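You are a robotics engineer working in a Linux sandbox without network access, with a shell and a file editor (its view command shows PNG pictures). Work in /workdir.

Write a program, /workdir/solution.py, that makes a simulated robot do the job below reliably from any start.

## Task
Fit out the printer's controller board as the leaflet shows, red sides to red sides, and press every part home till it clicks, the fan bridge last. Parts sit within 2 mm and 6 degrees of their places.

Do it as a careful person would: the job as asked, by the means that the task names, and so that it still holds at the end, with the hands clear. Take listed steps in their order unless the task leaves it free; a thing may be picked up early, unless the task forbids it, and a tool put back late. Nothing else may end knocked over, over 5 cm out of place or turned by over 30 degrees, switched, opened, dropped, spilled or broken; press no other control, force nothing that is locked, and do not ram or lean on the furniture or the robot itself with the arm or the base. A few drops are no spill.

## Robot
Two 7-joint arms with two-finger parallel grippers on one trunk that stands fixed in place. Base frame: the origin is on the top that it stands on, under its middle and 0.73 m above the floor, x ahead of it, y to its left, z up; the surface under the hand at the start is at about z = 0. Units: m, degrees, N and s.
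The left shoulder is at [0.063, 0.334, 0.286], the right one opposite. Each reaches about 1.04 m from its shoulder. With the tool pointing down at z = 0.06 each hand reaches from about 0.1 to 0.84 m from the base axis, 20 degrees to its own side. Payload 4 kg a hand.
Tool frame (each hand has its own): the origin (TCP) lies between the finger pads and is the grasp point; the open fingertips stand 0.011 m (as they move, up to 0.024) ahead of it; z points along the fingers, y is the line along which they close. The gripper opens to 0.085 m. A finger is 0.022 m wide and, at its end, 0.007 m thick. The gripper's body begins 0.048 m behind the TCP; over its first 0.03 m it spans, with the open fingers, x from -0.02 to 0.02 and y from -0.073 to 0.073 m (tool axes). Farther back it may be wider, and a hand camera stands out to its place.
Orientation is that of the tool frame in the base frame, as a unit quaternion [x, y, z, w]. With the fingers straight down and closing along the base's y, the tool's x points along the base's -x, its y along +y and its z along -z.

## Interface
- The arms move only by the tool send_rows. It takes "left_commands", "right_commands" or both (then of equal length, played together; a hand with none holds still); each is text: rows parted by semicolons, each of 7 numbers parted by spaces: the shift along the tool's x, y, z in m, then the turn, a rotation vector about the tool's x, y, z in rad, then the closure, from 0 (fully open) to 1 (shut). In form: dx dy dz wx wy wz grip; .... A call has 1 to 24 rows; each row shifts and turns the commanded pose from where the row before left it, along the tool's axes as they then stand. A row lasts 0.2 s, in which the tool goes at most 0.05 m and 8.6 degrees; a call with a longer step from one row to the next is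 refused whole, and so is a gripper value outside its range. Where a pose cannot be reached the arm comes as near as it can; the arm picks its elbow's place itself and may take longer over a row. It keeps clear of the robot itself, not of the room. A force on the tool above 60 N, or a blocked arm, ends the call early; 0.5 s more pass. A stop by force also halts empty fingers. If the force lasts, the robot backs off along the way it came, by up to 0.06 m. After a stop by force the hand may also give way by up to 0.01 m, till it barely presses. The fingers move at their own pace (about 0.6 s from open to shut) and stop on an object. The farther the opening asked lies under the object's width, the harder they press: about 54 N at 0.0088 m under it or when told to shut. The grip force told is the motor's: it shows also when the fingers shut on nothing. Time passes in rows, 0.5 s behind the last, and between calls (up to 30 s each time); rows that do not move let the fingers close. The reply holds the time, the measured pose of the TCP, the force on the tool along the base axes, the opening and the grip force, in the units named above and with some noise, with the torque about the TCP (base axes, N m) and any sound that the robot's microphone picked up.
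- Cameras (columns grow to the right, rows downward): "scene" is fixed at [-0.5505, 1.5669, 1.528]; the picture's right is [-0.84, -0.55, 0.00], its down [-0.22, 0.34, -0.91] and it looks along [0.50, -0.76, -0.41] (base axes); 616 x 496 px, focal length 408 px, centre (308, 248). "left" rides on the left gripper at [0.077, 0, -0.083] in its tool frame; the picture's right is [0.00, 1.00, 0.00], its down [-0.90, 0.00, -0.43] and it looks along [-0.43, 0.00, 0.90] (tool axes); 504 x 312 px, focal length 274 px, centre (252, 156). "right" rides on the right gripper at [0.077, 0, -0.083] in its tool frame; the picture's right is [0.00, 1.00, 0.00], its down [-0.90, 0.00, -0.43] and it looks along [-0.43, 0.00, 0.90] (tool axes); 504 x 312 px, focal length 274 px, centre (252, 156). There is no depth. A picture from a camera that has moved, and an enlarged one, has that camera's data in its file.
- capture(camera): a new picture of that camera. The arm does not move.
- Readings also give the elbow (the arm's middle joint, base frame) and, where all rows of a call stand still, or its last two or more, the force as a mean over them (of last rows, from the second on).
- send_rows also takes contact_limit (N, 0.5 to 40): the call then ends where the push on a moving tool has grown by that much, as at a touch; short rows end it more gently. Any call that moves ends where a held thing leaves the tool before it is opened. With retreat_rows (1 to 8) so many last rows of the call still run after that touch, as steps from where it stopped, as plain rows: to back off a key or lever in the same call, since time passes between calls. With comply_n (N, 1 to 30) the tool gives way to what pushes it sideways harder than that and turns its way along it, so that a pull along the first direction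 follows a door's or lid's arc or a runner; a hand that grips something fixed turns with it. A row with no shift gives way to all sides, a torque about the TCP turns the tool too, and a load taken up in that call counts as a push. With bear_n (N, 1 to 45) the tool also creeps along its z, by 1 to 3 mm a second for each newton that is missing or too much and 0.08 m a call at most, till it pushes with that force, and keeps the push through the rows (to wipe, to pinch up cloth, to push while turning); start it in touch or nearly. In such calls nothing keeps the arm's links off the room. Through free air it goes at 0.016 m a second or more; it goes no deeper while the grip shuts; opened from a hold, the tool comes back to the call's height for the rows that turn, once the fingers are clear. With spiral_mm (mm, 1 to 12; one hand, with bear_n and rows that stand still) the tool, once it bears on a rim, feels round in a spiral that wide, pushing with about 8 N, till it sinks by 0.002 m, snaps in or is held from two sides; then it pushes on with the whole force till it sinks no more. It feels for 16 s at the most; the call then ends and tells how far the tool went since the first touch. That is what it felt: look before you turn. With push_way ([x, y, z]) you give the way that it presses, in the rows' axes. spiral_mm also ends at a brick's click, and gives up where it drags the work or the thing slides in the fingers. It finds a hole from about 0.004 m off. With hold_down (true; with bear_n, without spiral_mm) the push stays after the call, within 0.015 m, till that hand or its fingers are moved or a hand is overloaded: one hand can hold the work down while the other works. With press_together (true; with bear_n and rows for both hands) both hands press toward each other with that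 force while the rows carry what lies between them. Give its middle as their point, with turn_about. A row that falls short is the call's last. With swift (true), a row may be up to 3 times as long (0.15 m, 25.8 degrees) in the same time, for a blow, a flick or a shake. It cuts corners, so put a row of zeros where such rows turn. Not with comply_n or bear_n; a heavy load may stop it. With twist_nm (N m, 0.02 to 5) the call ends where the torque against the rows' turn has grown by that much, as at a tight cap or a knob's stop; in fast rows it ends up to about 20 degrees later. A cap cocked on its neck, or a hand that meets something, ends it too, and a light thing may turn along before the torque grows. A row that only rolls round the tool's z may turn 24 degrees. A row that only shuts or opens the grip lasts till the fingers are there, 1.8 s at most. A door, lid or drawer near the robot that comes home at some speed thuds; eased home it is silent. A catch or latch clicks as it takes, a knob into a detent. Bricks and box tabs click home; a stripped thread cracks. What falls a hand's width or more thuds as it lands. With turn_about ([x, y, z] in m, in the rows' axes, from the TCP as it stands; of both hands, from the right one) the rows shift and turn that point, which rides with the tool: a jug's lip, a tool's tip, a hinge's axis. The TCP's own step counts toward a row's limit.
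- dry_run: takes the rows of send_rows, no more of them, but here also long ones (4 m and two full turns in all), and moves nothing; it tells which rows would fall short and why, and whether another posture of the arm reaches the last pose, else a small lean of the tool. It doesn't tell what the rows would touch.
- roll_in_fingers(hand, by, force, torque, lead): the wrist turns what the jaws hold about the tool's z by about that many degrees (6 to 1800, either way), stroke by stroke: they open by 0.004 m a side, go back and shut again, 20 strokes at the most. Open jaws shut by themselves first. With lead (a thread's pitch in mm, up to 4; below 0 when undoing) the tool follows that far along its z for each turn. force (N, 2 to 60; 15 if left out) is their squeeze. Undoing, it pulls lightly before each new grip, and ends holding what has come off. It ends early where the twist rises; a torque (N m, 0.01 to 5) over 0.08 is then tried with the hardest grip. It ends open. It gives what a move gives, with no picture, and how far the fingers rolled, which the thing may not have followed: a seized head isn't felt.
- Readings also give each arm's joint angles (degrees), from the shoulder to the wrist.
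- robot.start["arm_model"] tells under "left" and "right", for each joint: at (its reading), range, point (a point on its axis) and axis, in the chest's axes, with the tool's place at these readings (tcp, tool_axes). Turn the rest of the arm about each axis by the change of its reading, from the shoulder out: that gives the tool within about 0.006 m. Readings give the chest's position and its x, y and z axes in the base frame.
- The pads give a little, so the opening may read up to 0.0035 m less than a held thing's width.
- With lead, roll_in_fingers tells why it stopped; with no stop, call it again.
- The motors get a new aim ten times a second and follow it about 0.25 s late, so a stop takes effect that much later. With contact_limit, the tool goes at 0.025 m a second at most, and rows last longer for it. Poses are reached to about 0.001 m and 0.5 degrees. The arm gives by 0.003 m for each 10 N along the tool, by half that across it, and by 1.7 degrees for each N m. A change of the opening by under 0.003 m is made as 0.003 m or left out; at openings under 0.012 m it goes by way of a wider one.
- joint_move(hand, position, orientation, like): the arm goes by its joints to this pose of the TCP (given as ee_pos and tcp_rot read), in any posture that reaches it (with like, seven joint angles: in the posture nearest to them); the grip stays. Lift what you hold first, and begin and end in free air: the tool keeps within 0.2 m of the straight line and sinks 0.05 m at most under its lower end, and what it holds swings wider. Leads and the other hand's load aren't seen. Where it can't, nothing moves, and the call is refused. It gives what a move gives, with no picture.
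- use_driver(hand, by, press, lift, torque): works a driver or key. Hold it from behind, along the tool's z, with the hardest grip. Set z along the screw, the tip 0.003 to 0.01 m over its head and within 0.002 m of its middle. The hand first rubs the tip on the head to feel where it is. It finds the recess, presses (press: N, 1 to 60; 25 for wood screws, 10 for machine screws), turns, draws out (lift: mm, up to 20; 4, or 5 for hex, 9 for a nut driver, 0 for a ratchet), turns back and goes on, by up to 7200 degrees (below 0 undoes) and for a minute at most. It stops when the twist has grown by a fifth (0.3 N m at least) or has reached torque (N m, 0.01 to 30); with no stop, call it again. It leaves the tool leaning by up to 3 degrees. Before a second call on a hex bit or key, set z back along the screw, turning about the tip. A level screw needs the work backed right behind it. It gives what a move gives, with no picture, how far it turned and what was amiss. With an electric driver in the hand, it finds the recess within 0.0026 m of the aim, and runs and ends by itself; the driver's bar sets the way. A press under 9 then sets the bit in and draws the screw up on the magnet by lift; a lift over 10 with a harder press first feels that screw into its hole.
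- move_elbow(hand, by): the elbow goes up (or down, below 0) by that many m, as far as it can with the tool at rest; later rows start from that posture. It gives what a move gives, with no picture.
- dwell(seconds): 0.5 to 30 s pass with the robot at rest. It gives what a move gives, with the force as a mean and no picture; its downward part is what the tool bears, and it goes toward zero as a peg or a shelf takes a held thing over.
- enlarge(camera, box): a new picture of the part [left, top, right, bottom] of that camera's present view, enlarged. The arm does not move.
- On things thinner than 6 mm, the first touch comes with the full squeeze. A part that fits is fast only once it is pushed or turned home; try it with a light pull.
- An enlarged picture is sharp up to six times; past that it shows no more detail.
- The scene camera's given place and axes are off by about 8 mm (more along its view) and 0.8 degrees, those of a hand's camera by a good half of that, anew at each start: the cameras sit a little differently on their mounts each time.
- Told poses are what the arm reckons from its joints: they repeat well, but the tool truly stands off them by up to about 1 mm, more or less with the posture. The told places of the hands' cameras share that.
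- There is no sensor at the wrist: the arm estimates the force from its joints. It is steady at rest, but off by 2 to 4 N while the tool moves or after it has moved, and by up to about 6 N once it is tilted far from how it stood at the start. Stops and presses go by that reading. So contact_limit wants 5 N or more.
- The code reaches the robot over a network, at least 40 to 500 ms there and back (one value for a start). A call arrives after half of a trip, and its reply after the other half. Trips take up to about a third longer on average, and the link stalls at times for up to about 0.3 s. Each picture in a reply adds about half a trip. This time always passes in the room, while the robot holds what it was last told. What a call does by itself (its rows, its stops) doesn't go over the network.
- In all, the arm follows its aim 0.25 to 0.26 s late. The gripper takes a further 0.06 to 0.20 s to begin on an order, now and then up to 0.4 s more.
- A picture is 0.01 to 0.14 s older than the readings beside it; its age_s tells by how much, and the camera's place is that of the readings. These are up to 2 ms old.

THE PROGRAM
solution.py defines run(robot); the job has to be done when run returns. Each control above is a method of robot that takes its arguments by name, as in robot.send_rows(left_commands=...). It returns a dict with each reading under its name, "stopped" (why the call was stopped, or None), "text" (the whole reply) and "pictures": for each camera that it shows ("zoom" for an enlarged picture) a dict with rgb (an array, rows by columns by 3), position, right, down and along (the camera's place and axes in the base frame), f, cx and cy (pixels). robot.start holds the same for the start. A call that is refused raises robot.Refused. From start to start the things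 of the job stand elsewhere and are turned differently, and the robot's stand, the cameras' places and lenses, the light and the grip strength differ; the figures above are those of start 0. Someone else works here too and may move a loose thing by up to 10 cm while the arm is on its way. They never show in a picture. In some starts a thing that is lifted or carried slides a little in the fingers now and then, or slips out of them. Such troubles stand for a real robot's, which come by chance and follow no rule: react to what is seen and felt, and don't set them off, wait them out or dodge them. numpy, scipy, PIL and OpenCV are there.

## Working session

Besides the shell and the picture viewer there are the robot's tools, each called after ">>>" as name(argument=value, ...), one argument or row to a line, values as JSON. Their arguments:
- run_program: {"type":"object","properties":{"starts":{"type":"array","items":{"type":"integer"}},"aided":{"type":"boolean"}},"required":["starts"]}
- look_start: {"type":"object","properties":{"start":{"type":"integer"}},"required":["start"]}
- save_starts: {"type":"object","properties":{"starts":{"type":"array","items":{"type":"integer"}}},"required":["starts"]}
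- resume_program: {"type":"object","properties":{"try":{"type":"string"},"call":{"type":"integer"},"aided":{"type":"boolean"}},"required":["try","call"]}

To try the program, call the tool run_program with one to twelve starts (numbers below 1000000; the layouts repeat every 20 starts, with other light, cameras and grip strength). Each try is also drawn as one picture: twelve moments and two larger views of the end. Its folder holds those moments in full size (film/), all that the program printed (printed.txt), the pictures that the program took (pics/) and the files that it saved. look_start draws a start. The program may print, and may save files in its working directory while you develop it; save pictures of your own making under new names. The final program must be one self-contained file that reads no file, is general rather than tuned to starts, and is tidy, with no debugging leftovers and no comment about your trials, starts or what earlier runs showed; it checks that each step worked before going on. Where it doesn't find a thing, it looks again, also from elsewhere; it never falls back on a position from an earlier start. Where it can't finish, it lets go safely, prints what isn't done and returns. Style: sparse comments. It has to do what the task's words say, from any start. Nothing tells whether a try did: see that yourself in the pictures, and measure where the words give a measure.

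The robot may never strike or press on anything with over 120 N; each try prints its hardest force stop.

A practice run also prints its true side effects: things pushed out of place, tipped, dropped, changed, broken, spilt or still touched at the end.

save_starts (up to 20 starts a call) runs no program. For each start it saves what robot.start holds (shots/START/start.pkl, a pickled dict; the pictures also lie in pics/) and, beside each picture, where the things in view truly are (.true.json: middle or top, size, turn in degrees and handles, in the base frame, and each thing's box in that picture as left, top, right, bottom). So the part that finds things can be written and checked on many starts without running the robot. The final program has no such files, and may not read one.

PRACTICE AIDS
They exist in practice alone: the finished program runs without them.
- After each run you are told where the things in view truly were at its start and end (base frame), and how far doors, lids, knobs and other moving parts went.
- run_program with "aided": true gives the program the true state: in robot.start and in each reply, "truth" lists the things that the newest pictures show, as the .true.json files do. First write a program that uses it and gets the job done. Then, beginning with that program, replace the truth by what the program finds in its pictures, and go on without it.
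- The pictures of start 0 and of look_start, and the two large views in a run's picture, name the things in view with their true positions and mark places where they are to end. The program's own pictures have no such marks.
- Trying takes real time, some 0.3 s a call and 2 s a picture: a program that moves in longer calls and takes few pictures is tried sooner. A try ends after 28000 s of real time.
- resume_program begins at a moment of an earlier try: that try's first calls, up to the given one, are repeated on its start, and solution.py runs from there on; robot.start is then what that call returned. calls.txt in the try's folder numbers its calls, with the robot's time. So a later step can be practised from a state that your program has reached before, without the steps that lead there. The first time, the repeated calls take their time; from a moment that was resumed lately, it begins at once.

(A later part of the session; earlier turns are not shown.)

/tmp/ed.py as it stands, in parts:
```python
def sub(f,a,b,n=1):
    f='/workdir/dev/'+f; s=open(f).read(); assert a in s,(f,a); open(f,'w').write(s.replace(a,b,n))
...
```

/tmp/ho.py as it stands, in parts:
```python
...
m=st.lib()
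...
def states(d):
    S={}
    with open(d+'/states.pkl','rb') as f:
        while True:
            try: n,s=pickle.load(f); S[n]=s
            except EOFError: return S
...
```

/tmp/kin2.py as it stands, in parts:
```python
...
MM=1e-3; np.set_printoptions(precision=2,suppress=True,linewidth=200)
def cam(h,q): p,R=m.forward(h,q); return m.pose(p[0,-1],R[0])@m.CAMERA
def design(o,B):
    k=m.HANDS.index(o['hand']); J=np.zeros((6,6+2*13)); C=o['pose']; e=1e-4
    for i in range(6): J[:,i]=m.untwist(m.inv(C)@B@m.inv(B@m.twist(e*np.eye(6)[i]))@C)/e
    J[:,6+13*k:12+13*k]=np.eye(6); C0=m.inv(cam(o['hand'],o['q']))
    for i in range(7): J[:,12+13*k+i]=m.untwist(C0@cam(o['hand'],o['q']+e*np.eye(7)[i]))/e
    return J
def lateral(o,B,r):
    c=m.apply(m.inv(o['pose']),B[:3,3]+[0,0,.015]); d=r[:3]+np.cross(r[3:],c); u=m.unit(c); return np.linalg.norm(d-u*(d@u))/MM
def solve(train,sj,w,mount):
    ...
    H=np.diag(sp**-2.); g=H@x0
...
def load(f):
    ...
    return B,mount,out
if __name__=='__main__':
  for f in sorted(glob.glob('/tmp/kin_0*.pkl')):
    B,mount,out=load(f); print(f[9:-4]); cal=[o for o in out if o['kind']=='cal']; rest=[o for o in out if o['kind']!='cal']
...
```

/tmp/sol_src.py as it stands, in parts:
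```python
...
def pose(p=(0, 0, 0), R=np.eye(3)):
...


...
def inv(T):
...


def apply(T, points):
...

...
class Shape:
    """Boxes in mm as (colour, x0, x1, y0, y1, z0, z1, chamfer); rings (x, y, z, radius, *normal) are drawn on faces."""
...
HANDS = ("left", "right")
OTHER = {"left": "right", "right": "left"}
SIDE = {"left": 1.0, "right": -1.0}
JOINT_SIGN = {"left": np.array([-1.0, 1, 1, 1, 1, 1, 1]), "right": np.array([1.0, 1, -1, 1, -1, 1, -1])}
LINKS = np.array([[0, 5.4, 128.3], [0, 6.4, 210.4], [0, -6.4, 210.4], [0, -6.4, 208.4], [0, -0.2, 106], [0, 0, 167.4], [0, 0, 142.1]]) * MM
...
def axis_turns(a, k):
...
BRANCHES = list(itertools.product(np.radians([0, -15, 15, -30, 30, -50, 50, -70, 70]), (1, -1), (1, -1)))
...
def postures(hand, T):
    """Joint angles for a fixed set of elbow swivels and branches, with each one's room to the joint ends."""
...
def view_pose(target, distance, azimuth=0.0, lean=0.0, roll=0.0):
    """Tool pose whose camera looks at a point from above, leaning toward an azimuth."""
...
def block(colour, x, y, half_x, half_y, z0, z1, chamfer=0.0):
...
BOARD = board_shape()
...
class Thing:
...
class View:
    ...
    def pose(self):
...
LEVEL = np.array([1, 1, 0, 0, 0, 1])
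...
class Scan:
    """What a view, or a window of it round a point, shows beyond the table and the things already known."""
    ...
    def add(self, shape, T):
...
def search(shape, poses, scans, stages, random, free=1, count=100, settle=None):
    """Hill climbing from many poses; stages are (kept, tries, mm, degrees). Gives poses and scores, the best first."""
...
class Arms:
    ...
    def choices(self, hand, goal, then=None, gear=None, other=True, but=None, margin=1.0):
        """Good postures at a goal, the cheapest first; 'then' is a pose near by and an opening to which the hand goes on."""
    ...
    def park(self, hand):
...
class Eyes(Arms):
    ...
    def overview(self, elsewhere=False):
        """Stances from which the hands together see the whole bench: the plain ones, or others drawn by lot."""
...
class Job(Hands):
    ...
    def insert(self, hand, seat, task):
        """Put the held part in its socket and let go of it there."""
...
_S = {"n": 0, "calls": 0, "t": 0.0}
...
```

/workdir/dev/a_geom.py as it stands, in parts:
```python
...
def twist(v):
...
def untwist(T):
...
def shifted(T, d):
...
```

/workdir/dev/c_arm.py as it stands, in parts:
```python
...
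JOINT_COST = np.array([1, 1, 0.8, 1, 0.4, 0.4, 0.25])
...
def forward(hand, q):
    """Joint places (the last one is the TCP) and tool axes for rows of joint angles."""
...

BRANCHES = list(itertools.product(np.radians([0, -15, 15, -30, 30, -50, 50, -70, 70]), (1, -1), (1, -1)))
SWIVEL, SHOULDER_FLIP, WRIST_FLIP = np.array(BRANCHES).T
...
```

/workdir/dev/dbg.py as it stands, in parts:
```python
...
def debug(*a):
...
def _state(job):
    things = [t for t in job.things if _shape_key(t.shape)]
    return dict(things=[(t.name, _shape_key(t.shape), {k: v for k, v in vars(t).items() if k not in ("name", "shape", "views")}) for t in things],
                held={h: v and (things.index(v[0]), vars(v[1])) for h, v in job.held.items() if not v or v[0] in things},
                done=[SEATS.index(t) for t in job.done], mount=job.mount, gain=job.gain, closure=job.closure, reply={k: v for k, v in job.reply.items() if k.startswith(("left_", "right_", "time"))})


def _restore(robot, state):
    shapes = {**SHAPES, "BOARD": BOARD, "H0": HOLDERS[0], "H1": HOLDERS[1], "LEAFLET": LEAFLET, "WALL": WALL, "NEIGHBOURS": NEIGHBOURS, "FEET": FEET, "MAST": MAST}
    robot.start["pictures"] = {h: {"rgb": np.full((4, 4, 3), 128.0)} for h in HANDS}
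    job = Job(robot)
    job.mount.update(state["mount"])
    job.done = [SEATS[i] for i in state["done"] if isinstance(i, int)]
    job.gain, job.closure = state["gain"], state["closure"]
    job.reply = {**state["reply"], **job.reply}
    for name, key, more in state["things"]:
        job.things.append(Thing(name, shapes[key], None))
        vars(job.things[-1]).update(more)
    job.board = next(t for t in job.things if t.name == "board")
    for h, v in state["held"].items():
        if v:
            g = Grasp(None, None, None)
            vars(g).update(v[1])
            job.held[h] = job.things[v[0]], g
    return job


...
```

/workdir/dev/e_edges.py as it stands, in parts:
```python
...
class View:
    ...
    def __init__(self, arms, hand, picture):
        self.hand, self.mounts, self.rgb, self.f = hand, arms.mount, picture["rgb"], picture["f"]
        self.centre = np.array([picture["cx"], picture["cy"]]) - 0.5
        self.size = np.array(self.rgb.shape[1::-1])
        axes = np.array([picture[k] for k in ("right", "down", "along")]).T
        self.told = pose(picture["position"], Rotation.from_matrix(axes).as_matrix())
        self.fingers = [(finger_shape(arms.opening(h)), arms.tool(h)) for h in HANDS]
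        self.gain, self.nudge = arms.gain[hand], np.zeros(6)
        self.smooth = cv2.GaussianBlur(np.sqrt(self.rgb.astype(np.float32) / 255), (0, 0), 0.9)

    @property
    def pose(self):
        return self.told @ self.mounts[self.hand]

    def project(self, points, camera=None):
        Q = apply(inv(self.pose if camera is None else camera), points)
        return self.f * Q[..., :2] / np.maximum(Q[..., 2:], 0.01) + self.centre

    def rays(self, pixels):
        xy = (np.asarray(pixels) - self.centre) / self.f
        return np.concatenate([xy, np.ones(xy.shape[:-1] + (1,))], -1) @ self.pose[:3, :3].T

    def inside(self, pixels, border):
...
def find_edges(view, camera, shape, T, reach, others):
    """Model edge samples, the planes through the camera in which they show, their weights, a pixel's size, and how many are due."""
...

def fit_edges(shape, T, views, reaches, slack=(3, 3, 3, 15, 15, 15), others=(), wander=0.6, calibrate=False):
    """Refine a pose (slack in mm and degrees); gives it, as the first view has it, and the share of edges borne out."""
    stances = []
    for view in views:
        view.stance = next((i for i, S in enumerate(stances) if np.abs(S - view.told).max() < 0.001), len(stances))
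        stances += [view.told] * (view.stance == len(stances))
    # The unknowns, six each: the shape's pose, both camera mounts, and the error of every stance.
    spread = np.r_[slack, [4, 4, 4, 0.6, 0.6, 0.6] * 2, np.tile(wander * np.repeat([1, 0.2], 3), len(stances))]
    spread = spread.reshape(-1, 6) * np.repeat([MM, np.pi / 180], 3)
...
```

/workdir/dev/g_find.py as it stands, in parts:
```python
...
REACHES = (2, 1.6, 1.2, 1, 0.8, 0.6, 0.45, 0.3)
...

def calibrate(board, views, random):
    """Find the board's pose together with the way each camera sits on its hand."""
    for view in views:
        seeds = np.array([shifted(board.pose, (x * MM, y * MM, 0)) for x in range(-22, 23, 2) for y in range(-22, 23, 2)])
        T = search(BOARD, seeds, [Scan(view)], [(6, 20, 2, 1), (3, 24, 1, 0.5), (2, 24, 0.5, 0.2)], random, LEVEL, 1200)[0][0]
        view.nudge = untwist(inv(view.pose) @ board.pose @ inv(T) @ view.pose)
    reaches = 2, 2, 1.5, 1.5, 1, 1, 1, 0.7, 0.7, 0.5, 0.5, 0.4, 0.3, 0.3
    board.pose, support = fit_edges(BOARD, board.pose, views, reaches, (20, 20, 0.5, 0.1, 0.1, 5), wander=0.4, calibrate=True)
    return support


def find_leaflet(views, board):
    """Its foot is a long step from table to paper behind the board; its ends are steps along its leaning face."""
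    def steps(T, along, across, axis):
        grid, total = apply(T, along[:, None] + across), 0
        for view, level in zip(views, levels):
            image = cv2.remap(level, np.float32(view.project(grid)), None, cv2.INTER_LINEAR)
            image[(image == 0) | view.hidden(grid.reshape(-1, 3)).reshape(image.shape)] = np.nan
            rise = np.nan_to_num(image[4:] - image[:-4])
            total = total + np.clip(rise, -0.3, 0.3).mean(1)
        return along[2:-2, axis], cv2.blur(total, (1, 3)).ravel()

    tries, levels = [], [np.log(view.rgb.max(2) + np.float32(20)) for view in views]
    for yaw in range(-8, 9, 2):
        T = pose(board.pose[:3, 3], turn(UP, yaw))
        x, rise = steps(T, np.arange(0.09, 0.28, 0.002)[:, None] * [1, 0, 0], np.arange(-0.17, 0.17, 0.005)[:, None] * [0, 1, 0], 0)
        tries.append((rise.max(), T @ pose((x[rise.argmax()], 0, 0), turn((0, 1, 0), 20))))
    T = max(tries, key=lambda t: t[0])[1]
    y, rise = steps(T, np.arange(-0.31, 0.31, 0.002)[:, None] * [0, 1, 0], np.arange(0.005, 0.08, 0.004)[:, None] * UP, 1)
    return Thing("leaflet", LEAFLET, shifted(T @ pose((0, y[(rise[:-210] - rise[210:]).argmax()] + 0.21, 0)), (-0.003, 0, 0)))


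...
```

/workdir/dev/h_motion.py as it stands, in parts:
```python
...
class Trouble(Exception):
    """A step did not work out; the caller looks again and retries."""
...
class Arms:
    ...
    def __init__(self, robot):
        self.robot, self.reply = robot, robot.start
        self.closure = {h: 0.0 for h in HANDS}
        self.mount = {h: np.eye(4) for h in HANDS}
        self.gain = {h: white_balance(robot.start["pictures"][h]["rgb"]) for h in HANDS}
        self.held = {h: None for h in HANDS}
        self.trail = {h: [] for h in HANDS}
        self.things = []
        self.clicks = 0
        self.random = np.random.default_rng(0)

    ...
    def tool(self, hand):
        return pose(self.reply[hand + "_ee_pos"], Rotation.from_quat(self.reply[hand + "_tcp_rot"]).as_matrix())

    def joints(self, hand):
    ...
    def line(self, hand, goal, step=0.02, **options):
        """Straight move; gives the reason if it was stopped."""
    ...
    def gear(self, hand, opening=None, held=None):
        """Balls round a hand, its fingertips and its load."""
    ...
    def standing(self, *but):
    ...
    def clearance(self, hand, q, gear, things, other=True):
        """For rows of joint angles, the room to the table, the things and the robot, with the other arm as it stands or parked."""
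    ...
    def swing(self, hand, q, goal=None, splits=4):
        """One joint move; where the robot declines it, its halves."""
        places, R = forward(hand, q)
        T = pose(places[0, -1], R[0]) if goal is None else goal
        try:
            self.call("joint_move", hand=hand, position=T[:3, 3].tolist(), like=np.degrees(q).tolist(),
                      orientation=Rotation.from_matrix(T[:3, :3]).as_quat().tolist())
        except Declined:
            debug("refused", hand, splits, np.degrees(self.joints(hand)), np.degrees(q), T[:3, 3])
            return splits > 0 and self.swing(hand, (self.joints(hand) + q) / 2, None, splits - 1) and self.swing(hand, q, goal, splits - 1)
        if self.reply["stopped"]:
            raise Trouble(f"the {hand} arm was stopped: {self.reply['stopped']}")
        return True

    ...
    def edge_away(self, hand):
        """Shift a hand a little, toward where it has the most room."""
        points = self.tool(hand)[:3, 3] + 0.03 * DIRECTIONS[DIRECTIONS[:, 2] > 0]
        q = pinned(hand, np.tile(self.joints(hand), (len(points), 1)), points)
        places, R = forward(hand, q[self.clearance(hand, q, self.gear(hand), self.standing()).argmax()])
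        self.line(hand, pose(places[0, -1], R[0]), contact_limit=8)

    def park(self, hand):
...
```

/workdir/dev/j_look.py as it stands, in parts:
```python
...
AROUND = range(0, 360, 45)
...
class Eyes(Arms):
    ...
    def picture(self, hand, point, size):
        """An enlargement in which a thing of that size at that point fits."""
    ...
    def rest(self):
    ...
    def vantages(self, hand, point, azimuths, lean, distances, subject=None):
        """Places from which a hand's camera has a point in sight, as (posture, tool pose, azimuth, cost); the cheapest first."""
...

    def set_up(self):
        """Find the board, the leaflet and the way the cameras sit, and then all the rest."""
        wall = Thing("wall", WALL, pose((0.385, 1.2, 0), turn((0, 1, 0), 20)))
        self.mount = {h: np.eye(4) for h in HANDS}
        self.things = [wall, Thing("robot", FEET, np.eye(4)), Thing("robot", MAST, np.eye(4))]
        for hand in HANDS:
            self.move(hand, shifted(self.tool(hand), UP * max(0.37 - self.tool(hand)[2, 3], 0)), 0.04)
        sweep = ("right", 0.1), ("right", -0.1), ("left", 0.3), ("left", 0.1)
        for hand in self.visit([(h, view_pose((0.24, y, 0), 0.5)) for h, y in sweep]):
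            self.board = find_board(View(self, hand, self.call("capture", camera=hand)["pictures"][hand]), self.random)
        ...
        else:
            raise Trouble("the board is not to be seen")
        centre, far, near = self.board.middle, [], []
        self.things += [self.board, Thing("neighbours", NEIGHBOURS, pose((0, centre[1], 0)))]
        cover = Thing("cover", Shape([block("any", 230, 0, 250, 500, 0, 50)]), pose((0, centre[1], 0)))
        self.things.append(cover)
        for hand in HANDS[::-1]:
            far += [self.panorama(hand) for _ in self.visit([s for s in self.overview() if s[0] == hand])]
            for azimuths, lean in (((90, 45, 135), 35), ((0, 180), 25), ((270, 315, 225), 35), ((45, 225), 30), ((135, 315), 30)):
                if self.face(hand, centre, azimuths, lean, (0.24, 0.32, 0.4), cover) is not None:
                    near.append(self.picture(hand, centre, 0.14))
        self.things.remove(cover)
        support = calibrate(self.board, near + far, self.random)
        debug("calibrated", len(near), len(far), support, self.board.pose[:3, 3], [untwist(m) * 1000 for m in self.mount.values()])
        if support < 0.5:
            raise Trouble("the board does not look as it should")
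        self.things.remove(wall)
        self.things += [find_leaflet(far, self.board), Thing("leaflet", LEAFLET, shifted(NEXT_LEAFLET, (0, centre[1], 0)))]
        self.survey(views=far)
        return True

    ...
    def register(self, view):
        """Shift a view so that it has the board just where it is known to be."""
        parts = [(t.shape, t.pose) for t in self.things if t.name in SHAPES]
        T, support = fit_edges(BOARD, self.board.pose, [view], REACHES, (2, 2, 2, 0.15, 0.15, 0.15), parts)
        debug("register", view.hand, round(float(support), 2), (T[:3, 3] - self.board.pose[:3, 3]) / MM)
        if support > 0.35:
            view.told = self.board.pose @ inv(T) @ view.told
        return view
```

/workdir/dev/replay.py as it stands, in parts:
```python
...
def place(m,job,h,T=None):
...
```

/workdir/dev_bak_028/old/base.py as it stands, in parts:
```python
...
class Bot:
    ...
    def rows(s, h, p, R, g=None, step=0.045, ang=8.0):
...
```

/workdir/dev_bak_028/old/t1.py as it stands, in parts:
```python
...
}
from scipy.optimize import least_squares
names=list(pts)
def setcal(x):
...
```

```bash
cd /workdir; cat > /tmp/kin3.py <<'E'
import sys; sys.path.insert(0,'/tmp')
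from kin2 import *
def frames(h,q):
    q=q*m.JOINT_SIGN[h]; p=np.array([.06,.33*m.SIDE[h],.1575]); R=np.eye(3); out=[]
    for i in range(7):
        R=R@m.axis_turns(q[i:i+1],1 if i%2 else 2)[0]; out.append((p,R,R[:,1 if i%2 else 2])); p=p+R@(m.LINKS[i]*[1,m.SIDE[h],1])
    return out,p
MASS=[1.38,1.16,1.16,.93,.68,.68,1.5]
def blocks(o):
    h=o['hand']; F,tcp=frames(h,o['q']); C=o['pose']; Rc=C[:3,:3]
    tr=lambda v:np.r_[v@Rc,0,0,0]
    ro=lambda a,p:np.r_[np.cross(a,C[:3,3]-p)@Rc,a@Rc]
    P=[f[0] for f in F]+[tcp]; com=[(P[i]+P[i+1])/2 for i in range(7)]
    tau=[sum(MASS[j]*np.cross(com[j]-F[i][0],[0,0,-9.8])@F[i][2] for j in range(i,7)) for i in range(7)]
    Jq=[ro(f[2],f[0]) for f in F]
    return dict(mt=np.eye(6)[:3],mr=np.eye(6)[3:],dq=Jq,bt=[tr(a) for a in np.eye(3)],br=[ro(a,F[0][0]) for a in np.eye(3)],
        ln=[tr(f[1][:,2]) for f in F],lt=[tr(f[1][:,k]) for f in F for k in range(3)],lr=[ro(f[1][:,k],f[0]) for f in F for k in range(3)],
        sag=[j*t/10 for j,t in zip(Jq,tau)],gain=[j*q for j,q in zip(Jq,o['q'])],ecc=[j*fn(q) for j,q in zip(Jq,o['q']) for fn in (np.sin,np.cos)])
D=[load(f) for f in sorted(glob.glob('/tmp/kin_0*.pkl'))]
for B,mount,out in D:
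    for o in out: o['b']={k:np.array(v).T for k,v in blocks(o).items()}
def fit(B,mount,out,sig,w=.05,train=None):
    sig=dict(mt=4*MM,mr=.01,**sig); rows=[]
    for o in out:
        a=np.hstack([o['b'][k]*s for k,s in sig.items()]); z=0*a
        rows.append(np.hstack([o['J'][:,:6]*np.r_[.02,.02,.0005,.002,.002,.1],*((a,z) if o['hand']=='left' else (z,a))]))
    n=rows[0].shape[1]; rw=np.ones(len(out))
    Ws=[np.linalg.inv(np.linalg.inv(o['H'])*2+np.diag(np.repeat([w*MM,np.radians(.2*w)],3)**2)) for o in out]
    use=np.array([train is None or train(o) for o in out])
    for it in range(6):
        H=np.eye(n)+sum(r*J.T@W@J for r,J,W in zip(rw*use,rows,Ws)); g=sum(r*J.T@W@o['x'] for r,J,W,o in zip(rw*use,rows,Ws,out))
        x=np.linalg.solve(H,g); e=np.array([lateral(o,B,o['x']-J@x) for o,J in zip(out,rows)]); rw=1/(1+(e/.4)**2)
    loo=[]
    for r,J,W,o in zip(rw*use,rows,Ws,out):
        xx=np.linalg.solve(H-r*J.T@W@J,g-r*J.T@W@o['x']); loo.append(lateral(o,B,o['x']-J@xx))
    return x,e,np.array(loo)
if __name__=='__main__':
  for lab,sig in dict(none={},dq={},bt=dict(bt=MM),btr=dict(bt=MM,br=.002),ln=dict(ln=MM),lt=dict(lt=.5*MM),lr=dict(lr=.001),ltr=dict(lt=.5*MM,lr=.001),sag=dict(sag=.002),gain=dict(gain=.001),ecc=dict(ecc=.001)).items():
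    if lab!='none': sig=dict(dq=.004,**sig)
    print(lab.ljust(6),*[f"{np.median(l[[o['hand']==h for o in out]]):.2f}" for B,mount,out in D for l in [fit(B,mount,out,sig)[2]] for h in m.HANDS])
E
python3 /tmp/kin3.py
```

```text
none   0.57 0.42 0.64 0.37 0.39 0.26 2.32 0.34 0.32 0.20 0.44 0.35 0.28 0.29
dq     0.39 0.24 0.27 0.17 0.17 0.21 0.22 0.11 0.19 0.24 0.32 0.29 0.23 0.27
bt     0.36 0.19 0.24 0.17 0.18 0.21 0.20 0.11 0.18 0.24 0.27 0.25 0.19 0.26
btr    0.36 0.19 0.24 0.17 0.19 0.21 0.21 0.11 0.17 0.24 0.27 0.25 0.20 0.26
ln     0.34 0.27 0.26 0.18 0.19 0.20 0.23 0.12 0.19 0.26 0.26 0.27 0.25 0.25
lt     0.35 0.21 0.19 0.17 0.20 0.19 0.24 0.12 0.18 0.30 0.31 0.24 0.24 0.26
lr     0.42 0.26 0.21 0.19 0.19 0.17 0.21 0.13 0.20 0.29 0.30 0.24 0.21 0.27
ltr    0.30 0.24 0.19 0.19 0.22 0.18 0.23 0.12 0.21 0.31 0.31 0.27 0.22 0.23
sag    0.35 0.33 0.24 0.19 0.19 0.20 0.24 0.11 0.21 0.32 0.29 0.22 0.27 0.23
gain   0.33 0.36 0.29 0.17 0.20 0.20 0.23 0.12 0.20 0.31 0.28 0.25 0.25 0.25
ecc    0.32 0.31 0.23 0.16 0.21 0.19 0.22 0.13 0.20 0.29 0.30 0.22 0.26 0.26
```

```bash
cd /workdir; sed -n 97,127p dev/c_arm.py | cut -c1-150; sed -n 1,65p dev/a_geom.py | cut -c1-150; cat > /tmp/kin4.py <<'E'
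import sys,itertools; sys.path.insert(0,'/tmp')
from kin2 import *
for run in ('037_start121','036_start112','036_start109','037_start127'):
    d='/workdir/runs/'+run; S=states(d); Q={h:[] for h in m.HANDS}
    for l in open(d+'/log.txt'):
        if ' grip ' in l or 'aligned' in l:
            n=int(l.split()[0][1:])
            for h in m.HANDS:
                if h in l or S[n]['held'].get(h): Q[h].append(np.radians(S[n]['reply'][h+'_joint angles']))
    pickle.dump((Q,S[20],S[50]),open(f'/tmp/q_{run}.pkl','wb'))
    for h in m.HANDS:
        q=np.degrees(Q[h]); print(run,h,len(q),'flip2',np.mean(q[:,1]<0).round(2),'flip6',np.mean(q[:,5]<0).round(2),q.std(0).round())
for f in sorted(glob.glob('/tmp/kin_0*.pkl'))[3:5]:
    for o in load(f)[2]:
        if o['kind']=='cal': print(o['hand'],np.degrees(o['q']).round())
E
python3 /tmp/kin4.py
```

```text
def chain(a, b, count, radius):
    t = np.linspace(0, 1, count)[:, None]
    P = np.asarray(a, float)[..., None, :] * (1 - t) + np.asarray(b, float)[..., None, :] * t
    return np.concatenate([P, np.full(P.shape[:-1] + (1,), radius)], -1)


def arm_balls(hand, q, extra):
    """Balls of upper arm (first 7), forearm (next 6), wrist (next 3) and of what rides on the tool, for rows of joint angles."""
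    P, R = forward(hand, q)
    held = np.concatenate([P[:, -1:] + extra[:, :3] @ R.transpose(0, 2, 1), np.broadcast_to(extra[:, 3:], (len(P), len(extra), 1))], 2)
    links = chain(P[:, 1], P[:, 3], 7, 0.052), chain(P[:, 3], P[:, 5], 6, 0.048), chain(P[:, 5], P[:, 6], 4, 0.044)[:, 1:]
    return np.concatenate([*links, held], 1)


TRUNK = np.r_[chain((0, 0, 0.01), (0, 0, 0.06), 3, 0.046), chain((0.06, 0, 0.105), (-0.07, 0, 0.105), 7, 0.029),
              chain((0, 0, 0.14), (-0.15, 0, 0.77), 24, 0.03), [(-0.11, 0, 0.83, 0.08)]]
COLUMNS = np.concatenate([chain((0.06, y, 0.01), (0.06, y, 0.29), 9, 0.051) for y in (0.33, -0.33)])
SELF_GAP = 0.009
PARKED = np.radians([-50, 12, 0, 92, 0, 76, 0])
PARKED_BALLS = {hand: arm_balls(hand, PARKED, hand_balls(FULL_OPENING))[0] for hand in HANDS}


def ball_gap(a, b):
    return (np.linalg.norm(a[..., :, None, :3] - b[..., None, :, :3], axis=-1) - a[..., :, None, 3] - b[..., None, :, 3]).min((-1, -2))


def view_pose(target, distance, azimuth=0.0, lean=0.0, roll=0.0):
    """Tool pose whose camera looks at a point from above, leaning toward an azimuth."""
    tilt = turn(turn(UP, azimuth) @ [0, 1, 0], lean)
    axes = tilt @ turn(UP, roll) @ np.array([[0.0, 1, 0], [1, 0, 0], [0, 0, -1]])
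    return pose(np.asarray(target) + distance * tilt[:, 2], axes) @ inv(CAMERA)
"""Fits out the printer's controller board.

The hand cameras find the board and the loose parts by matching box models of them to colours and edges.
Each part is picked up, handed to the other hand where it has to be set upright, brought over its socket
by sight and pressed in till it clicks. After any setback the robot looks again and plans anew.
"""
import collections
import copy
import functools
import itertools

import cv2
import numpy as np
from scipy.spatial import ConvexHull
from scipy.spatial.transform import Rotation

MM = 0.001
UP = np.array([0.0, 0.0, 1.0])


# ---------------------------------------------------------------- poses (4 x 4 matrices)

def pose(p=(0, 0, 0), R=np.eye(3)):
    T = np.eye(4)
    T[:3, :3], T[:3, 3] = R, p
    return T


def turn(axis, degrees):
    return Rotation.from_rotvec(np.radians(degrees) * unit(axis)).as_matrix()


def twist(v):
    return pose(v[:3], Rotation.from_rotvec(v[3:]).as_matrix())


def untwist(T):
    return np.r_[T[:3, 3], Rotation.from_matrix(T[:3, :3]).as_rotvec()]


def inv(T):
    return pose(-T[:3, :3].T @ T[:3, 3], T[:3, :3].T)


def apply(T, points):
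    return np.asarray(points) @ T[:3, :3].T + T[:3, 3]


def shifted(T, d):
    return pose(T[:3, 3] + d, T[:3, :3])


def unit(v):
    v = np.asarray(v, float)
    return v / np.maximum(np.linalg.norm(v, axis=-1, keepdims=True), 1e-12)


def angle(A, B):
    return np.degrees(np.arccos(np.clip((np.trace(A[:3, :3].T @ B[:3, :3]) - 1) / 2, -1, 1)))


def gap(A, B):
    return np.linalg.norm(A[:3, 3] - B[:3, 3])


037_start121 left 61 flip2 0.02 flip6 0.0 [37. 15. 19. 19. 42. 18. 91.]
037_start121 right 60 flip2 0.02 flip6 0.03 [37. 13. 21. 16. 40. 20. 83.]
036_start112 left 22 flip2 0.0 flip6 0.0 [35. 10.  7. 13. 37. 17. 96.]
036_start112 right 18 flip2 0.0 flip6 0.0 [25.  7.  3. 15. 21. 18. 98.]
036_start109 left 19 flip2 0.11 flip6 0.11 [58. 26. 39. 14. 48. 25. 97.]
036_start109 right 18 flip2 0.0 flip6 0.17 [45. 13. 17. 33. 53. 46. 83.]
037_start127 left 13 flip2 0.0 flip6 0.0 [34. 14.  3. 31. 26. 16. 86.]
037_start127 right 17 flip2 0.0 flip6 0.12 [19. 12.  3. 23. 59. 34. 86.]
right [ 87.  20.   0. 127.  42.  38. -26.]
right [ 54.  21.   0. 114.   0.  44. -53.]
right [  48.   13.    3.  130.  -15.   31. -122.]
right [ 37.  33.  -3. 100. -18.  61.  56.]
right [  43.   34.    2.   97.  -12.   68. -120.]
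left [  53.   18.    1.  123.  -11.   32. -133.]
left [ 58.  26.  -1. 105.   1.  48. -59.]
left [65. 36. -2. 90.  6. 63. 20.]
left [ 68.  43.   1.  78.   2.  79. 107.]
left [ 70.  42.   1.  80.  11.  75. -69.]
right [ 14.   8.  -2.  91.  -7. 105. 163.]
right [ 89. -18.  -2. 114.  25.  85. -93.]
left [ 21.  11.  -4.  88. -10. 104. 155.]
left [ 85. -10.  -5. 109.  25.  82. -94.]
right [ 88.  20.   0. 127.  42.  38. -27.]
right [ 55.  21.   1. 115.   0.  44. -55.]
right [  46.   13.   -0.  131.  -13.   31. -125.]
right [ 38.  32.  -3. 101. -18.  61.  56.]
right [  42.   34.    1.   98.  -11.   68. -121.]
left [  55.   17.    2.  124.  -12.   32. -133.]
left [ 59.  26.  -0. 106.   1.  48. -60.]
left [65. 35. -3. 91.  6. 63. 20.]
left [ 69.  43.   1.  79.   2.  79. 106.]
left [ 71.  42.   1.  81.  11.  75. -70.]
right [ 16.   8.  -0.  91.  -7. 105. 164.]
right [ 90. -18.  -1. 114.  25.  85. -94.]
left [ 20.  11.  -4.  88. -10. 104. 155.]
left [ 86. -10.  -5. 109.  25.  82. -94.]
```

```bash
cd /workdir; cat > /tmp/kin5.py <<'E'
import sys,itertools; sys.path.insert(0,'/tmp')
from kin2 import *
Hs=[o for o in load('/tmp/kin_037_start127.pkl')[2] if o['kind']=='cal']
Hn,Hf=Hs[1]['H'],Hs[-1]['H']
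def W(H,w): return np.linalg.inv(2*np.linalg.inv(H)+np.diag(np.repeat([w*MM,np.radians(.2*w)],3)**2))
for run in ('037_start121','036_start112','036_start109'):
    Q,_,_=pickle.load(open(f'/tmp/q_{run}.pkl','rb')); _,job=st.load(run,20,m); B=job.board.pose; centre=job.board.middle
    cover=m.Thing("cover", m.Shape([m.block("any", 230, 0, 250, 500, 0, 50)]), m.pose((0, centre[1], 0))); job.things.append(cover)
    C={}; far={}
    for h in m.HANDS:
        for hh in m.HANDS: job.reply[hh+'_joint angles']=np.degrees(m.PARKED)
        C[h]=[]; far[h]=[]
        for hh,T in job.overview():
            c=job.choices(hh,T)
            if hh==h and c: far[h].append(dict(hand=h,q=c[0][1],pose=T@m.CAMERA))
        for az,lean,roll in itertools.product(m.AROUND,(20,35,50),range(0,360,90)):
            for dist in (.24,.32,.4):
                T=m.view_pose(centre,dist,az,lean,roll); c=job.choices(h,T); allq=m.postures(h,T)[0]
                for k,(cost,q) in enumerate(c):
                    i=np.abs(allq-q).sum(1).argmin(); C[h].append(dict(hand=h,q=q,pose=T@m.CAMERA,br=m.BRANCHES[i],lean=lean,az=az,k=k,cost=cost))
                if c: break
    def tcpJ(h,q):
        o=dict(hand=h,q=q,pose=cam(h,q)); J=design(o,B); k=m.HANDS.index(h); J[:,6+13*k:12+13*k]=0; c=m.apply(m.inv(m.CAMERA),(0,0,.024))
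        return J[:3]+np.cross(J[3:].T,c).T
    TJ={h:[tcpJ(h,q) for q in Q[h]] for h in m.HANDS}
    def evaluate(lab,sel,sj=.2,w=.12):
        sp=np.r_[[20*MM]*2,.5*MM,np.radians([.1,.1,5]),np.tile(np.r_[[4*MM]*3,np.radians([.6]*3+[sj]*7)],2)]; H=np.diag(sp**-2.)
        for h in m.HANDS:
            for o in far[h]: J=design(o,B); H+=J.T@W(Hf,w)@J
            for o in sel[h]: J=design(o,B); H+=J.T@W(Hn,w)@J
        Cv=np.linalg.inv(H); c=m.apply(m.inv(m.CAMERA),(0,0,.024)); E=np.eye(6); Jm=E[:3]+np.cross(E[3:].T,c).T
        print('  ',lab.ljust(22),*[f"{h[0]} med {np.median(e):.2f} max {max(e):.2f} |" for h in m.HANDS for e in [[np.trace(J@Cv@J.T)**.5/MM for J in TJ[h]]]],'mount',np.diag(Jm@Cv[6:12,6:12]@Jm.T)**.5/MM)
    def fps(h,ok,n,wt):
        been=[o['q'] for o in far[h]]; c=[o for o in C[h] if ok(o)]; sel=[]
        for _ in range(n):
            o=max(c,key=lambda o:min(np.abs(np.sin((o['q']-q)/2))@wt for q in been)); sel.append(o); been.append(o['q'])
        return sel
    print(run,[len(C[h]) for h in m.HANDS])
    evaluate('now',{h:[min((o for o in C[h] if o['az'] in az and o['lean']==35),key=lambda o:o['cost']) for az in ((90,45,135),(0,180),(270,315,225),(45,225),(135,315))] for h in m.HANDS})
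    for lab,ok in (('best only',lambda o:o['k']==0),('sw30',lambda o:abs(o['br'][0])<.6 and o['br'][1:]==(1,1)),('sw30 wrist',lambda o:abs(o['br'][0])<.6 and o['br'][1]==1),('sw0 wrist',lambda o:abs(o['br'][0])<.1 and o['br'][1]==1),('sw30 all',lambda o:abs(o['br'][0])<.6),('all',lambda o:1)):
        for n in (6,10): evaluate(f'{lab} {n}',{h:fps(h,ok,n,np.ones(7)) for h in m.HANDS})
E
python3 /tmp/kin5.py
```

```text
037_start121 [1224, 1334]
   now                    l med 0.89 max 1.22 | r med 0.88 max 1.33 | mount [0.18 0.3  0.54]
   best only 6            l med 0.30 max 0.44 | r med 0.34 max 0.50 | mount [0.15 0.21 0.17]
   best only 10           l med 0.24 max 0.35 | r med 0.24 max 0.37 | mount [0.12 0.14 0.13]
   sw30 6                 l med 0.40 max 0.56 | r med 0.39 max 0.54 | mount [0.19 0.2  0.18]
   sw30 10                l med 0.29 max 0.43 | r med 0.27 max 0.38 | mount [0.13 0.14 0.17]
   sw30 wrist 6           l med 0.41 max 0.60 | r med 0.42 max 0.58 | mount [0.16 0.2  0.25]
   sw30 wrist 10          l med 0.29 max 0.42 | r med 0.30 max 0.42 | mount [0.12 0.15 0.18]
   sw0 wrist 6            l med 0.42 max 0.65 | r med 0.49 max 0.85 | mount [0.21 0.34 0.19]
   sw0 wrist 10           l med 0.27 max 0.43 | r med 0.29 max 0.63 | mount [0.12 0.13 0.16]
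   sw30 all 6             l med 0.39 max 0.59 | r med 0.33 max 0.49 | mount [0.15 0.17 0.16]
   sw30 all 10            l med 0.25 max 0.37 | r med 0.25 max 0.36 | mount [0.12 0.13 0.12]
   all 6                  l med 0.38 max 0.53 | r med 0.36 max 0.50 | mount [0.14 0.17 0.18]
   all 10                 l med 0.26 max 0.38 | r med 0.25 max 0.37 | mount [0.12 0.14 0.13]
036_start112 [1296, 1161]
   now                    l med 0.77 max 1.02 | r med 0.68 max 0.92 | mount [0.18 0.29 0.51]
   best only 6            l med 0.30 max 0.47 | r med 0.32 max 0.39 | mount [0.14 0.16 0.23]
   best only 10           l med 0.23 max 0.36 | r med 0.24 max 0.29 | mount [0.11 0.13 0.16]
   sw30 6                 l med 0.44 max 0.59 | r med 0.36 max 0.44 | mount [0.19 0.2  0.2 ]
   sw30 10                l med 0.23 max 0.37 | r med 0.24 max 0.29 | mount [0.12 0.13 0.14]
   sw30 wrist 6           l med 0.36 max 0.60 | r med 0.36 max 0.43 | mount [0.15 0.16 0.19]
   sw30 wrist 10          l med 0.26 max 0.42 | r med 0.22 max 0.26 | mount [0.12 0.12 0.14]
   sw0 wrist 6            l med 0.34 max 0.54 | r med 0.30 max 0.40 | mount [0.15 0.16 0.27]
   sw0 wrist 10           l med 0.24 max 0.41 | r med 0.24 max 0.29 | mount [0.12 0.13 0.16]
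   sw30 all 6             l med 0.39 max 0.58 | r med 0.30 max 0.37 | mount [0.19 0.17 0.22]
   sw30 all 10            l med 0.22 max 0.37 | r med 0.21 max 0.27 | mount [0.13 0.12 0.14]
   all 6                  l med 0.29 max 0.48 | r med 0.27 max 0.37 | mount [0.2  0.16 0.22]
   all 10                 l med 0.20 max 0.36 | r med 0.20 max 0.28 | mount [0.13 0.13 0.13]
036_start109 [1439, 991]
   now                    l med 0.86 max 1.26 | r med 0.85 max 1.19 | mount [0.19 0.29 0.46]
   best only 6            l med 0.37 max 0.62 | r med 0.32 max 0.62 | mount [0.15 0.2  0.18]
   best only 10           l med 0.28 max 0.49 | r med 0.26 max 0.51 | mount [0.12 0.13 0.14]
   sw30 6                 l med 0.45 max 0.77 | r med 0.46 max 0.83 | mount [0.15 0.19 0.3 ]
   sw30 10                l med 0.30 max 0.47 | r med 0.30 max 0.55 | mount [0.12 0.13 0.18]
   sw30 wrist 6           l med 0.36 max 0.58 | r med 0.38 max 0.65 | mount [0.15 0.16 0.2 ]
   sw30 wrist 10          l med 0.27 max 0.45 | r med 0.27 max 0.52 | mount [0.11 0.13 0.15]
   sw0 wrist 6            l med 0.48 max 1.21 | r med 0.36 max 0.70 | mount [0.16 0.17 0.28]
   sw0 wrist 10           l med 0.30 max 0.84 | r med 0.27 max 0.52 | mount [0.12 0.12 0.17]
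   sw30 all 6             l med 0.38 max 0.57 | r med 0.33 max 0.62 | mount [0.19 0.18 0.18]
   sw30 all 10            l med 0.27 max 0.43 | r med 0.24 max 0.50 | mount [0.12 0.13 0.13]
   all 6                  l med 0.38 max 0.60 | r med 0.34 max 0.63 | mount [0.16 0.18 0.17]
   all 10                 l med 0.27 max 0.44 | r med 0.24 max 0.48 | mount [0.11 0.13 0.13]
```

```bash
cd /workdir; rm -rf dev_bak_037; mkdir dev_bak_037; cp dev/*.py dev/*.sh dev/*.txt dev_bak_037/; cat dev/build.sh dev/ed.py; cd dev; PYTHONPATH=. python3 - <<'E'
from ed import *
sub('c_arm.py','''BRANCHES = list(''','''def tool_pose(hand, q):
    places, R = forward(hand, q)
    return pose(places[0, -1], R[0])


def correction(hand, q, zeros):
    """What takes a told pose to the true one, for an arm whose joints have their zeros off."""
    return tool_pose(hand, q + zeros) @ inv(tool_pose(hand, q))


BRANCHES = list(''')
sub('h_motion.py','''        self.gain = {h: white''','''        self.zeros = {h: np.zeros(7) for h in HANDS}
        self.gain = {h: white''')
sub('h_motion.py','''        return pose(self.reply[hand + "_ee_pos"], Rotation.from_quat(self.reply[hand + "_tcp_rot"]).as_matrix())
''','''        told = pose(self.reply[hand + "_ee_pos"], Rotation.from_quat(self.reply[hand + "_tcp_rot"]).as_matrix())
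        return correction(hand, self.joints(hand), self.zeros[hand]) @ told
''')
sub('h_motion.py','''        places, R = forward(hand, q)
        T = pose(places[0, -1], R[0]) if goal is None else goal
''','''        T = tool_pose(hand, q) if goal is None else inv(correction(hand, q, self.zeros[hand])) @ goal
''')
sub('h_motion.py','''        places, R = forward(hand, q[self.clearance(hand, q, self.gear(hand), self.standing()).argmax()])
        self.line(hand, pose(places[0, -1], R[0]), contact_limit=8)
''','''        self.line(hand, tool_pose(hand, q[self.clearance(hand, q, self.gear(hand), self.standing()).argmax()]), contact_limit=8)
''')
sub('e_edges.py','''self.hand, self.mounts, self.rgb, self.f = hand, arms.mount, picture["rgb"], picture["f"]''','''self.hand, self.joints, self.gain, self.rgb, self.f = hand, arms.joints(hand), arms.gain[hand], picture["rgb"], picture["f"]''')
sub('e_edges.py','''        self.gain, self.nudge = arms.gain[hand], np.zeros(6)
''','')
sub('e_edges.py','''        self.fingers = [(finger''','''        self.pose = self.corrected(arms.mount[hand], arms.zeros[hand])
        self.fingers = [(finger''')
sub('e_edges.py','''    @property
    def pose(self):
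        return self.told @ self.mounts[self.hand]
''','''    def corrected(self, mount, zeros):
        return correction(self.hand, self.joints, zeros) @ self.told @ mount
''')
s=open('e_edges.py').read()
s=s[:s.index('def fit_edges')]+'''def fit_edges(shape, T, views, reaches, slack=(3, 3, 3, 15, 15, 15), others=(), wander=0.4):
    """Refine a pose (slack in mm and degrees); gives it, as the first view has it, and the share of edges borne out."""
    stances = []
    for view in views:
        view.stance = next((i for i, S in enumerate(stances) if np.abs(S - view.told).max() < 0.001), len(stances))
        stances += [view.told] * (view.stance == len(stances))
    # The unknowns, six each: the shape's pose and the error of every stance.
    spread = np.array([slack] + [wander * np.repeat([1, 0.2], 3)] * len(stances)) * np.repeat([MM, np.pi / 180], 3)
    spread[1:2] *= 1e-3
    state, support = np.zeros_like(spread), 0.0
    for reach in np.array(reaches) * MM:
        H, g, good, seen = np.diag(spread.ravel() ** -2), (state / spread ** 2).ravel(), 0.0, 1e-9
        S = T @ twist(state[0])
        for view in views:
            camera = view.pose @ twist(state[1 + view.stance])
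            index, planes, weight, pixel, due = find_edges(view, camera, shape, S, reach, others)
            relative, local = inv(camera) @ S, shape.points[index]
            points, normals = apply(relative, local), planes @ relative[:3, :3]
            miss = (points * planes).sum(1)
            J = np.c_[normals @ twist(state[0])[:3, :3].T, np.cross(local, normals), -planes, -np.cross(points, planes)]
            good, seen = good + weight @ np.exp(-0.5 * (miss / (0.15 * MM + 0.5 * pixel)) ** 2), seen + due
            weight = weight / (1 + (miss / (0.4 * reach + 0.4 * pixel)) ** 2) / (0.3 * MM + 1.5 * pixel + 0.5 * reach) ** 2
            columns = np.r_[:6, 6 * view.stance + 6:6 * view.stance + 12]
            H[np.ix_(columns, columns)] += J.T @ (J * weight[:, None])
            g[columns] += J.T @ (weight * miss)
        state, support = state - np.linalg.solve(H, g).reshape(-1, 6), good / seen
    return T @ twist(state[0]), support
'''
open('e_edges.py','w').write(s)
sub('a_geom.py','from scipy.spatial import ConvexHull','from scipy.optimize import least_squares\nfrom scipy.spatial import ConvexHull')
s=open('g_find.py').read()
a=s.index('def calibrate'); b=s.index('def find_leaflet')
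s=s[:a]+'''def board_marks(view, board, random):
    """Some points of the board and the pixels at which a view shows them; None where it does not show the board well."""
    seeds = np.array([shifted(board.pose, (x * MM, y * MM, 0)) for x in range(-22, 23, 2) for y in range(-22, 23, 2)])
    T = search(BOARD, seeds, [Scan(view)], [(6, 20, 2, 1), (3, 24, 1, 0.5), (2, 24, 0.5, 0.2)], random, LEVEL, 1200)[0][0]
    starts = [shifted(T, view.pose[:3, :2] @ by * MM) for by in ((0, 0), (1.5, 0), (-1.5, 0), (0, 1.5), (0, -1.5))]
    T, support = max((fit_edges(BOARD, S, [view], (2,) + REACHES, (5, 5, 5, 1, 1, 1)) for S in starts), key=lambda f: f[1])
    points = BOARD.points[view.inside(view.project(apply(T, BOARD.points)), 3)]
    debug("marks", view.hand, support, len(points) / len(BOARD.points))
    if support < 0.5 or len(points) < len(BOARD.points) / 4:
        return None
    points = points[np.linspace(0, len(points) - 1, 50).astype(int)]
    return view, points, view.project(apply(T, points))


def calibrate(board, marks):
    """The board's pose, and for each hand the way its camera sits on it and the zeros of its joints."""
    spread = np.r_[0.02, 0.02, 0.5 * MM, np.radians([0.1, 0.1, 5]), np.tile(np.r_[[4 * MM] * 3, np.radians([0.6] * 3 + [0.15] * 6)], 2)]

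    def unpack(x):
        place, *hands = np.split(x * spread, [6, 18])
        return board.pose @ twist(place), {h: (twist(v[:6]), np.r_[v[6:], 0]) for h, v in zip(HANDS, hands)}

    def misses(x):
        T, hands = unpack(x)
        return np.array([(view.project(apply(T, points), view.corrected(*hands[view.hand])) - pixels).ravel() / (0.004 * view.f)
                         for view, points, pixels in marks])

    state, trust = np.zeros(len(spread)), 1
    for _ in range(4):
        state = least_squares(lambda x: np.r_[x, (trust * misses(x)).ravel()], state).x
        trust = (1 + (misses(state) ** 2).sum(1, keepdims=True) / 9) ** -0.5
    debug("trust", trust.ravel().round(2))
    return unpack(state)


'''+s[b:]
open('g_find.py','w').write(s)
sub('j_look.py','''    def set_up(self):
        """Find the board, the leaflet and the way the cameras sit, and then all the rest."""''','''    def tour(self, hand, subject):
        """Views of the board from postures that differ as much as they can."""
        centre, chosen, views = self.board.middle, [], []
        places = [place for lean in (20, 35, 48) for place in self.vantages(hand, centre, AROUND, lean, (0.26, 0.33, 0.4), subject)]
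        for _ in places[:10]:
            been = np.array([self.joints(hand)] + [place[0] for place in chosen])
            chosen.append(max(places, key=lambda place: np.abs(np.sin((place[0] - been) / 2)).sum(1).min()))
        while chosen:
            chosen.sort(key=lambda place: -np.abs(place[0] - self.joints(hand)) @ JOINT_COST)
            if self.reach(hand, [chosen.pop()]):
                self.rest()
                views.append(self.picture(hand, centre, 0.14))
        return views

    def set_up(self):
        """Find the board, the errors of the cameras and the arms, the leaflet, and then all the rest."""''')
sub('j_look.py','''        self.mount = {h: np.eye(4) for h in HANDS}
''','')
s=open('j_look.py').read()
a=s.index('            for azimuths, lean in (((90'); b=s.index('        self.things.remove(wall)')
s=s[:a]+'''            near += self.tour(hand, cover)
        self.things.remove(cover)
        marks = list(filter(None, (board_marks(view, self.board, self.random) for view in near + far)))
        if any(sum(view.hand == hand for view, _, _ in marks) < 4 for hand in HANDS):
            raise Trouble("the board does not look as it should")
        self.board.pose, errors = calibrate(self.board, marks)
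        for hand in HANDS:
            self.mount[hand], self.zeros[hand] = errors[hand]
        for view in far:
            view.pose = view.corrected(*errors[view.hand])
        debug("calibrated", len(near), len(far), len(marks), self.board.pose[:3, 3], *[np.r_[untwist(m) * 1000, np.degrees(z)].round(2) for m, z in errors.values()])
'''+s[b:]
s=s.replace("view.told = self.board.pose @ inv(T) @ view.told","view.pose = self.board.pose @ inv(T) @ view.pose")
open('j_look.py','w').write(s)
sub('dbg.py','mount=job.mount,','mount=job.mount, zeros=job.zeros,')
sub('dbg.py','''    job.mount.update(state["mount"])
''','''    job.mount.update(state["mount"])
    job.zeros.update(state.get("zeros", {}))
''')
E
grep -n "told\|mounts\|nudge\|copy" [a-z]_*.py | cut -c1-170
```

```text
#!/bin/bash
# build.sh [final] [extra files]
cd /workdir/dev
if [ "$1" = final ]; then python3 strip.py > ../solution.py; else cat [a-z]_*.py dbg.py "$@" > ../solution.py; fi
python3 -m py_compile ../solution.py && rm -rf ../__pycache__
def sub(f,a,b,n=1):
    f='/workdir/dev/'+f; s=open(f).read(); assert a in s,(f,a); open(f,'w').write(s.replace(a,b,n))
def between(f,a,b,new):
    f='/workdir/dev/'+f; s=open(f).read(); i=s.index(a); k=s.index(b,i) if b else len(s); open(f,'w').write(s[:i]+new+s[k:])
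a_geom.py:8:import copy
c_arm.py:41:    """What takes a told pose to the true one, for an arm whose joints have their zeros off."""
e_edges.py:15:        self.told = pose(picture["position"], Rotation.from_matrix(axes).as_matrix())
e_edges.py:21:        return correction(self.hand, self.joints, zeros) @ self.told @ mount
e_edges.py:71:        view.stance = next((i for i, S in enumerate(stances) if np.abs(S - view.told).max() < 0.001), len(stances))
e_edges.py:72:        stances += [view.told] * (view.stance == len(stances))
f_colour.py:84:        """A copy in which what is plain and darker than the table round it passes for every colour."""
f_colour.py:85:        twin, top = copy.copy(self), self.rgb.max(2)
f_colour.py:89:        twin.member, twin.known, twin.depth, twin.maps = np.array([dark] * len(COLOURS)), 0 * top, self.depth.copy(), {}
h_motion.py:47:        told = pose(self.reply[hand + "_ee_pos"], Rotation.from_quat(self.reply[hand + "_tcp_rot"]).as_matrix())
h_motion.py:48:        return correction(hand, self.joints(hand), self.zeros[hand]) @ told
k_job.py:207:                rated.append((cost + min(self.plan(part, resting(shape, 0, 0)(T[None].copy())[0], seats).cost, 200), T))
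k_job.py:215:        T = reached[2] if reached else resting(part.shape, 0, 0)(part.pose[None].copy())[0]
```

```bash
cd /workdir; cat > dev/calprobe.txt <<'E'


def run(robot):
    job = Job(robot)
    job.survey = lambda **k: None
    t = _time.process_time()
    job.set_up()
    print("cpu", _time.process_time() - t, "calls", _S["calls"], "t", _S["t"])
    centre = job.board.middle
    cover = Thing("cover", Shape([block("any", 230, 0, 250, 500, 0, 50)]), pose((0, centre[1], 0)))
    job.things.append(cover)
    for hand in HANDS:
        job.park(OTHER[hand])
        places = [p for lean in (15, 30, 55) for p in job.vantages(hand, centre, np.add(AROUND, 20), lean, (0.22, 0.3, 0.4), cover)]
        errs = []
        for i in job.random.choice(len(places), 5, False):
            if job.reach(hand, [places[i]]):
                job.rest()
                v = job.picture(hand, centre, 0.1)
                mk = board_marks(v, job.board, job.random)
                if mk:
                    errs.append(np.linalg.norm((v.project(apply(job.board.pose, mk[1])) - mk[2]).mean(0)) / v.f * np.linalg.norm(v.pose[:3, 3] - centre) * 1000)
        print(hand, np.round(errs, 2), np.degrees(job.zeros[hand]).round(2))
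E
dev/build.sh calprobe.txt
```

```text
(no output)
```

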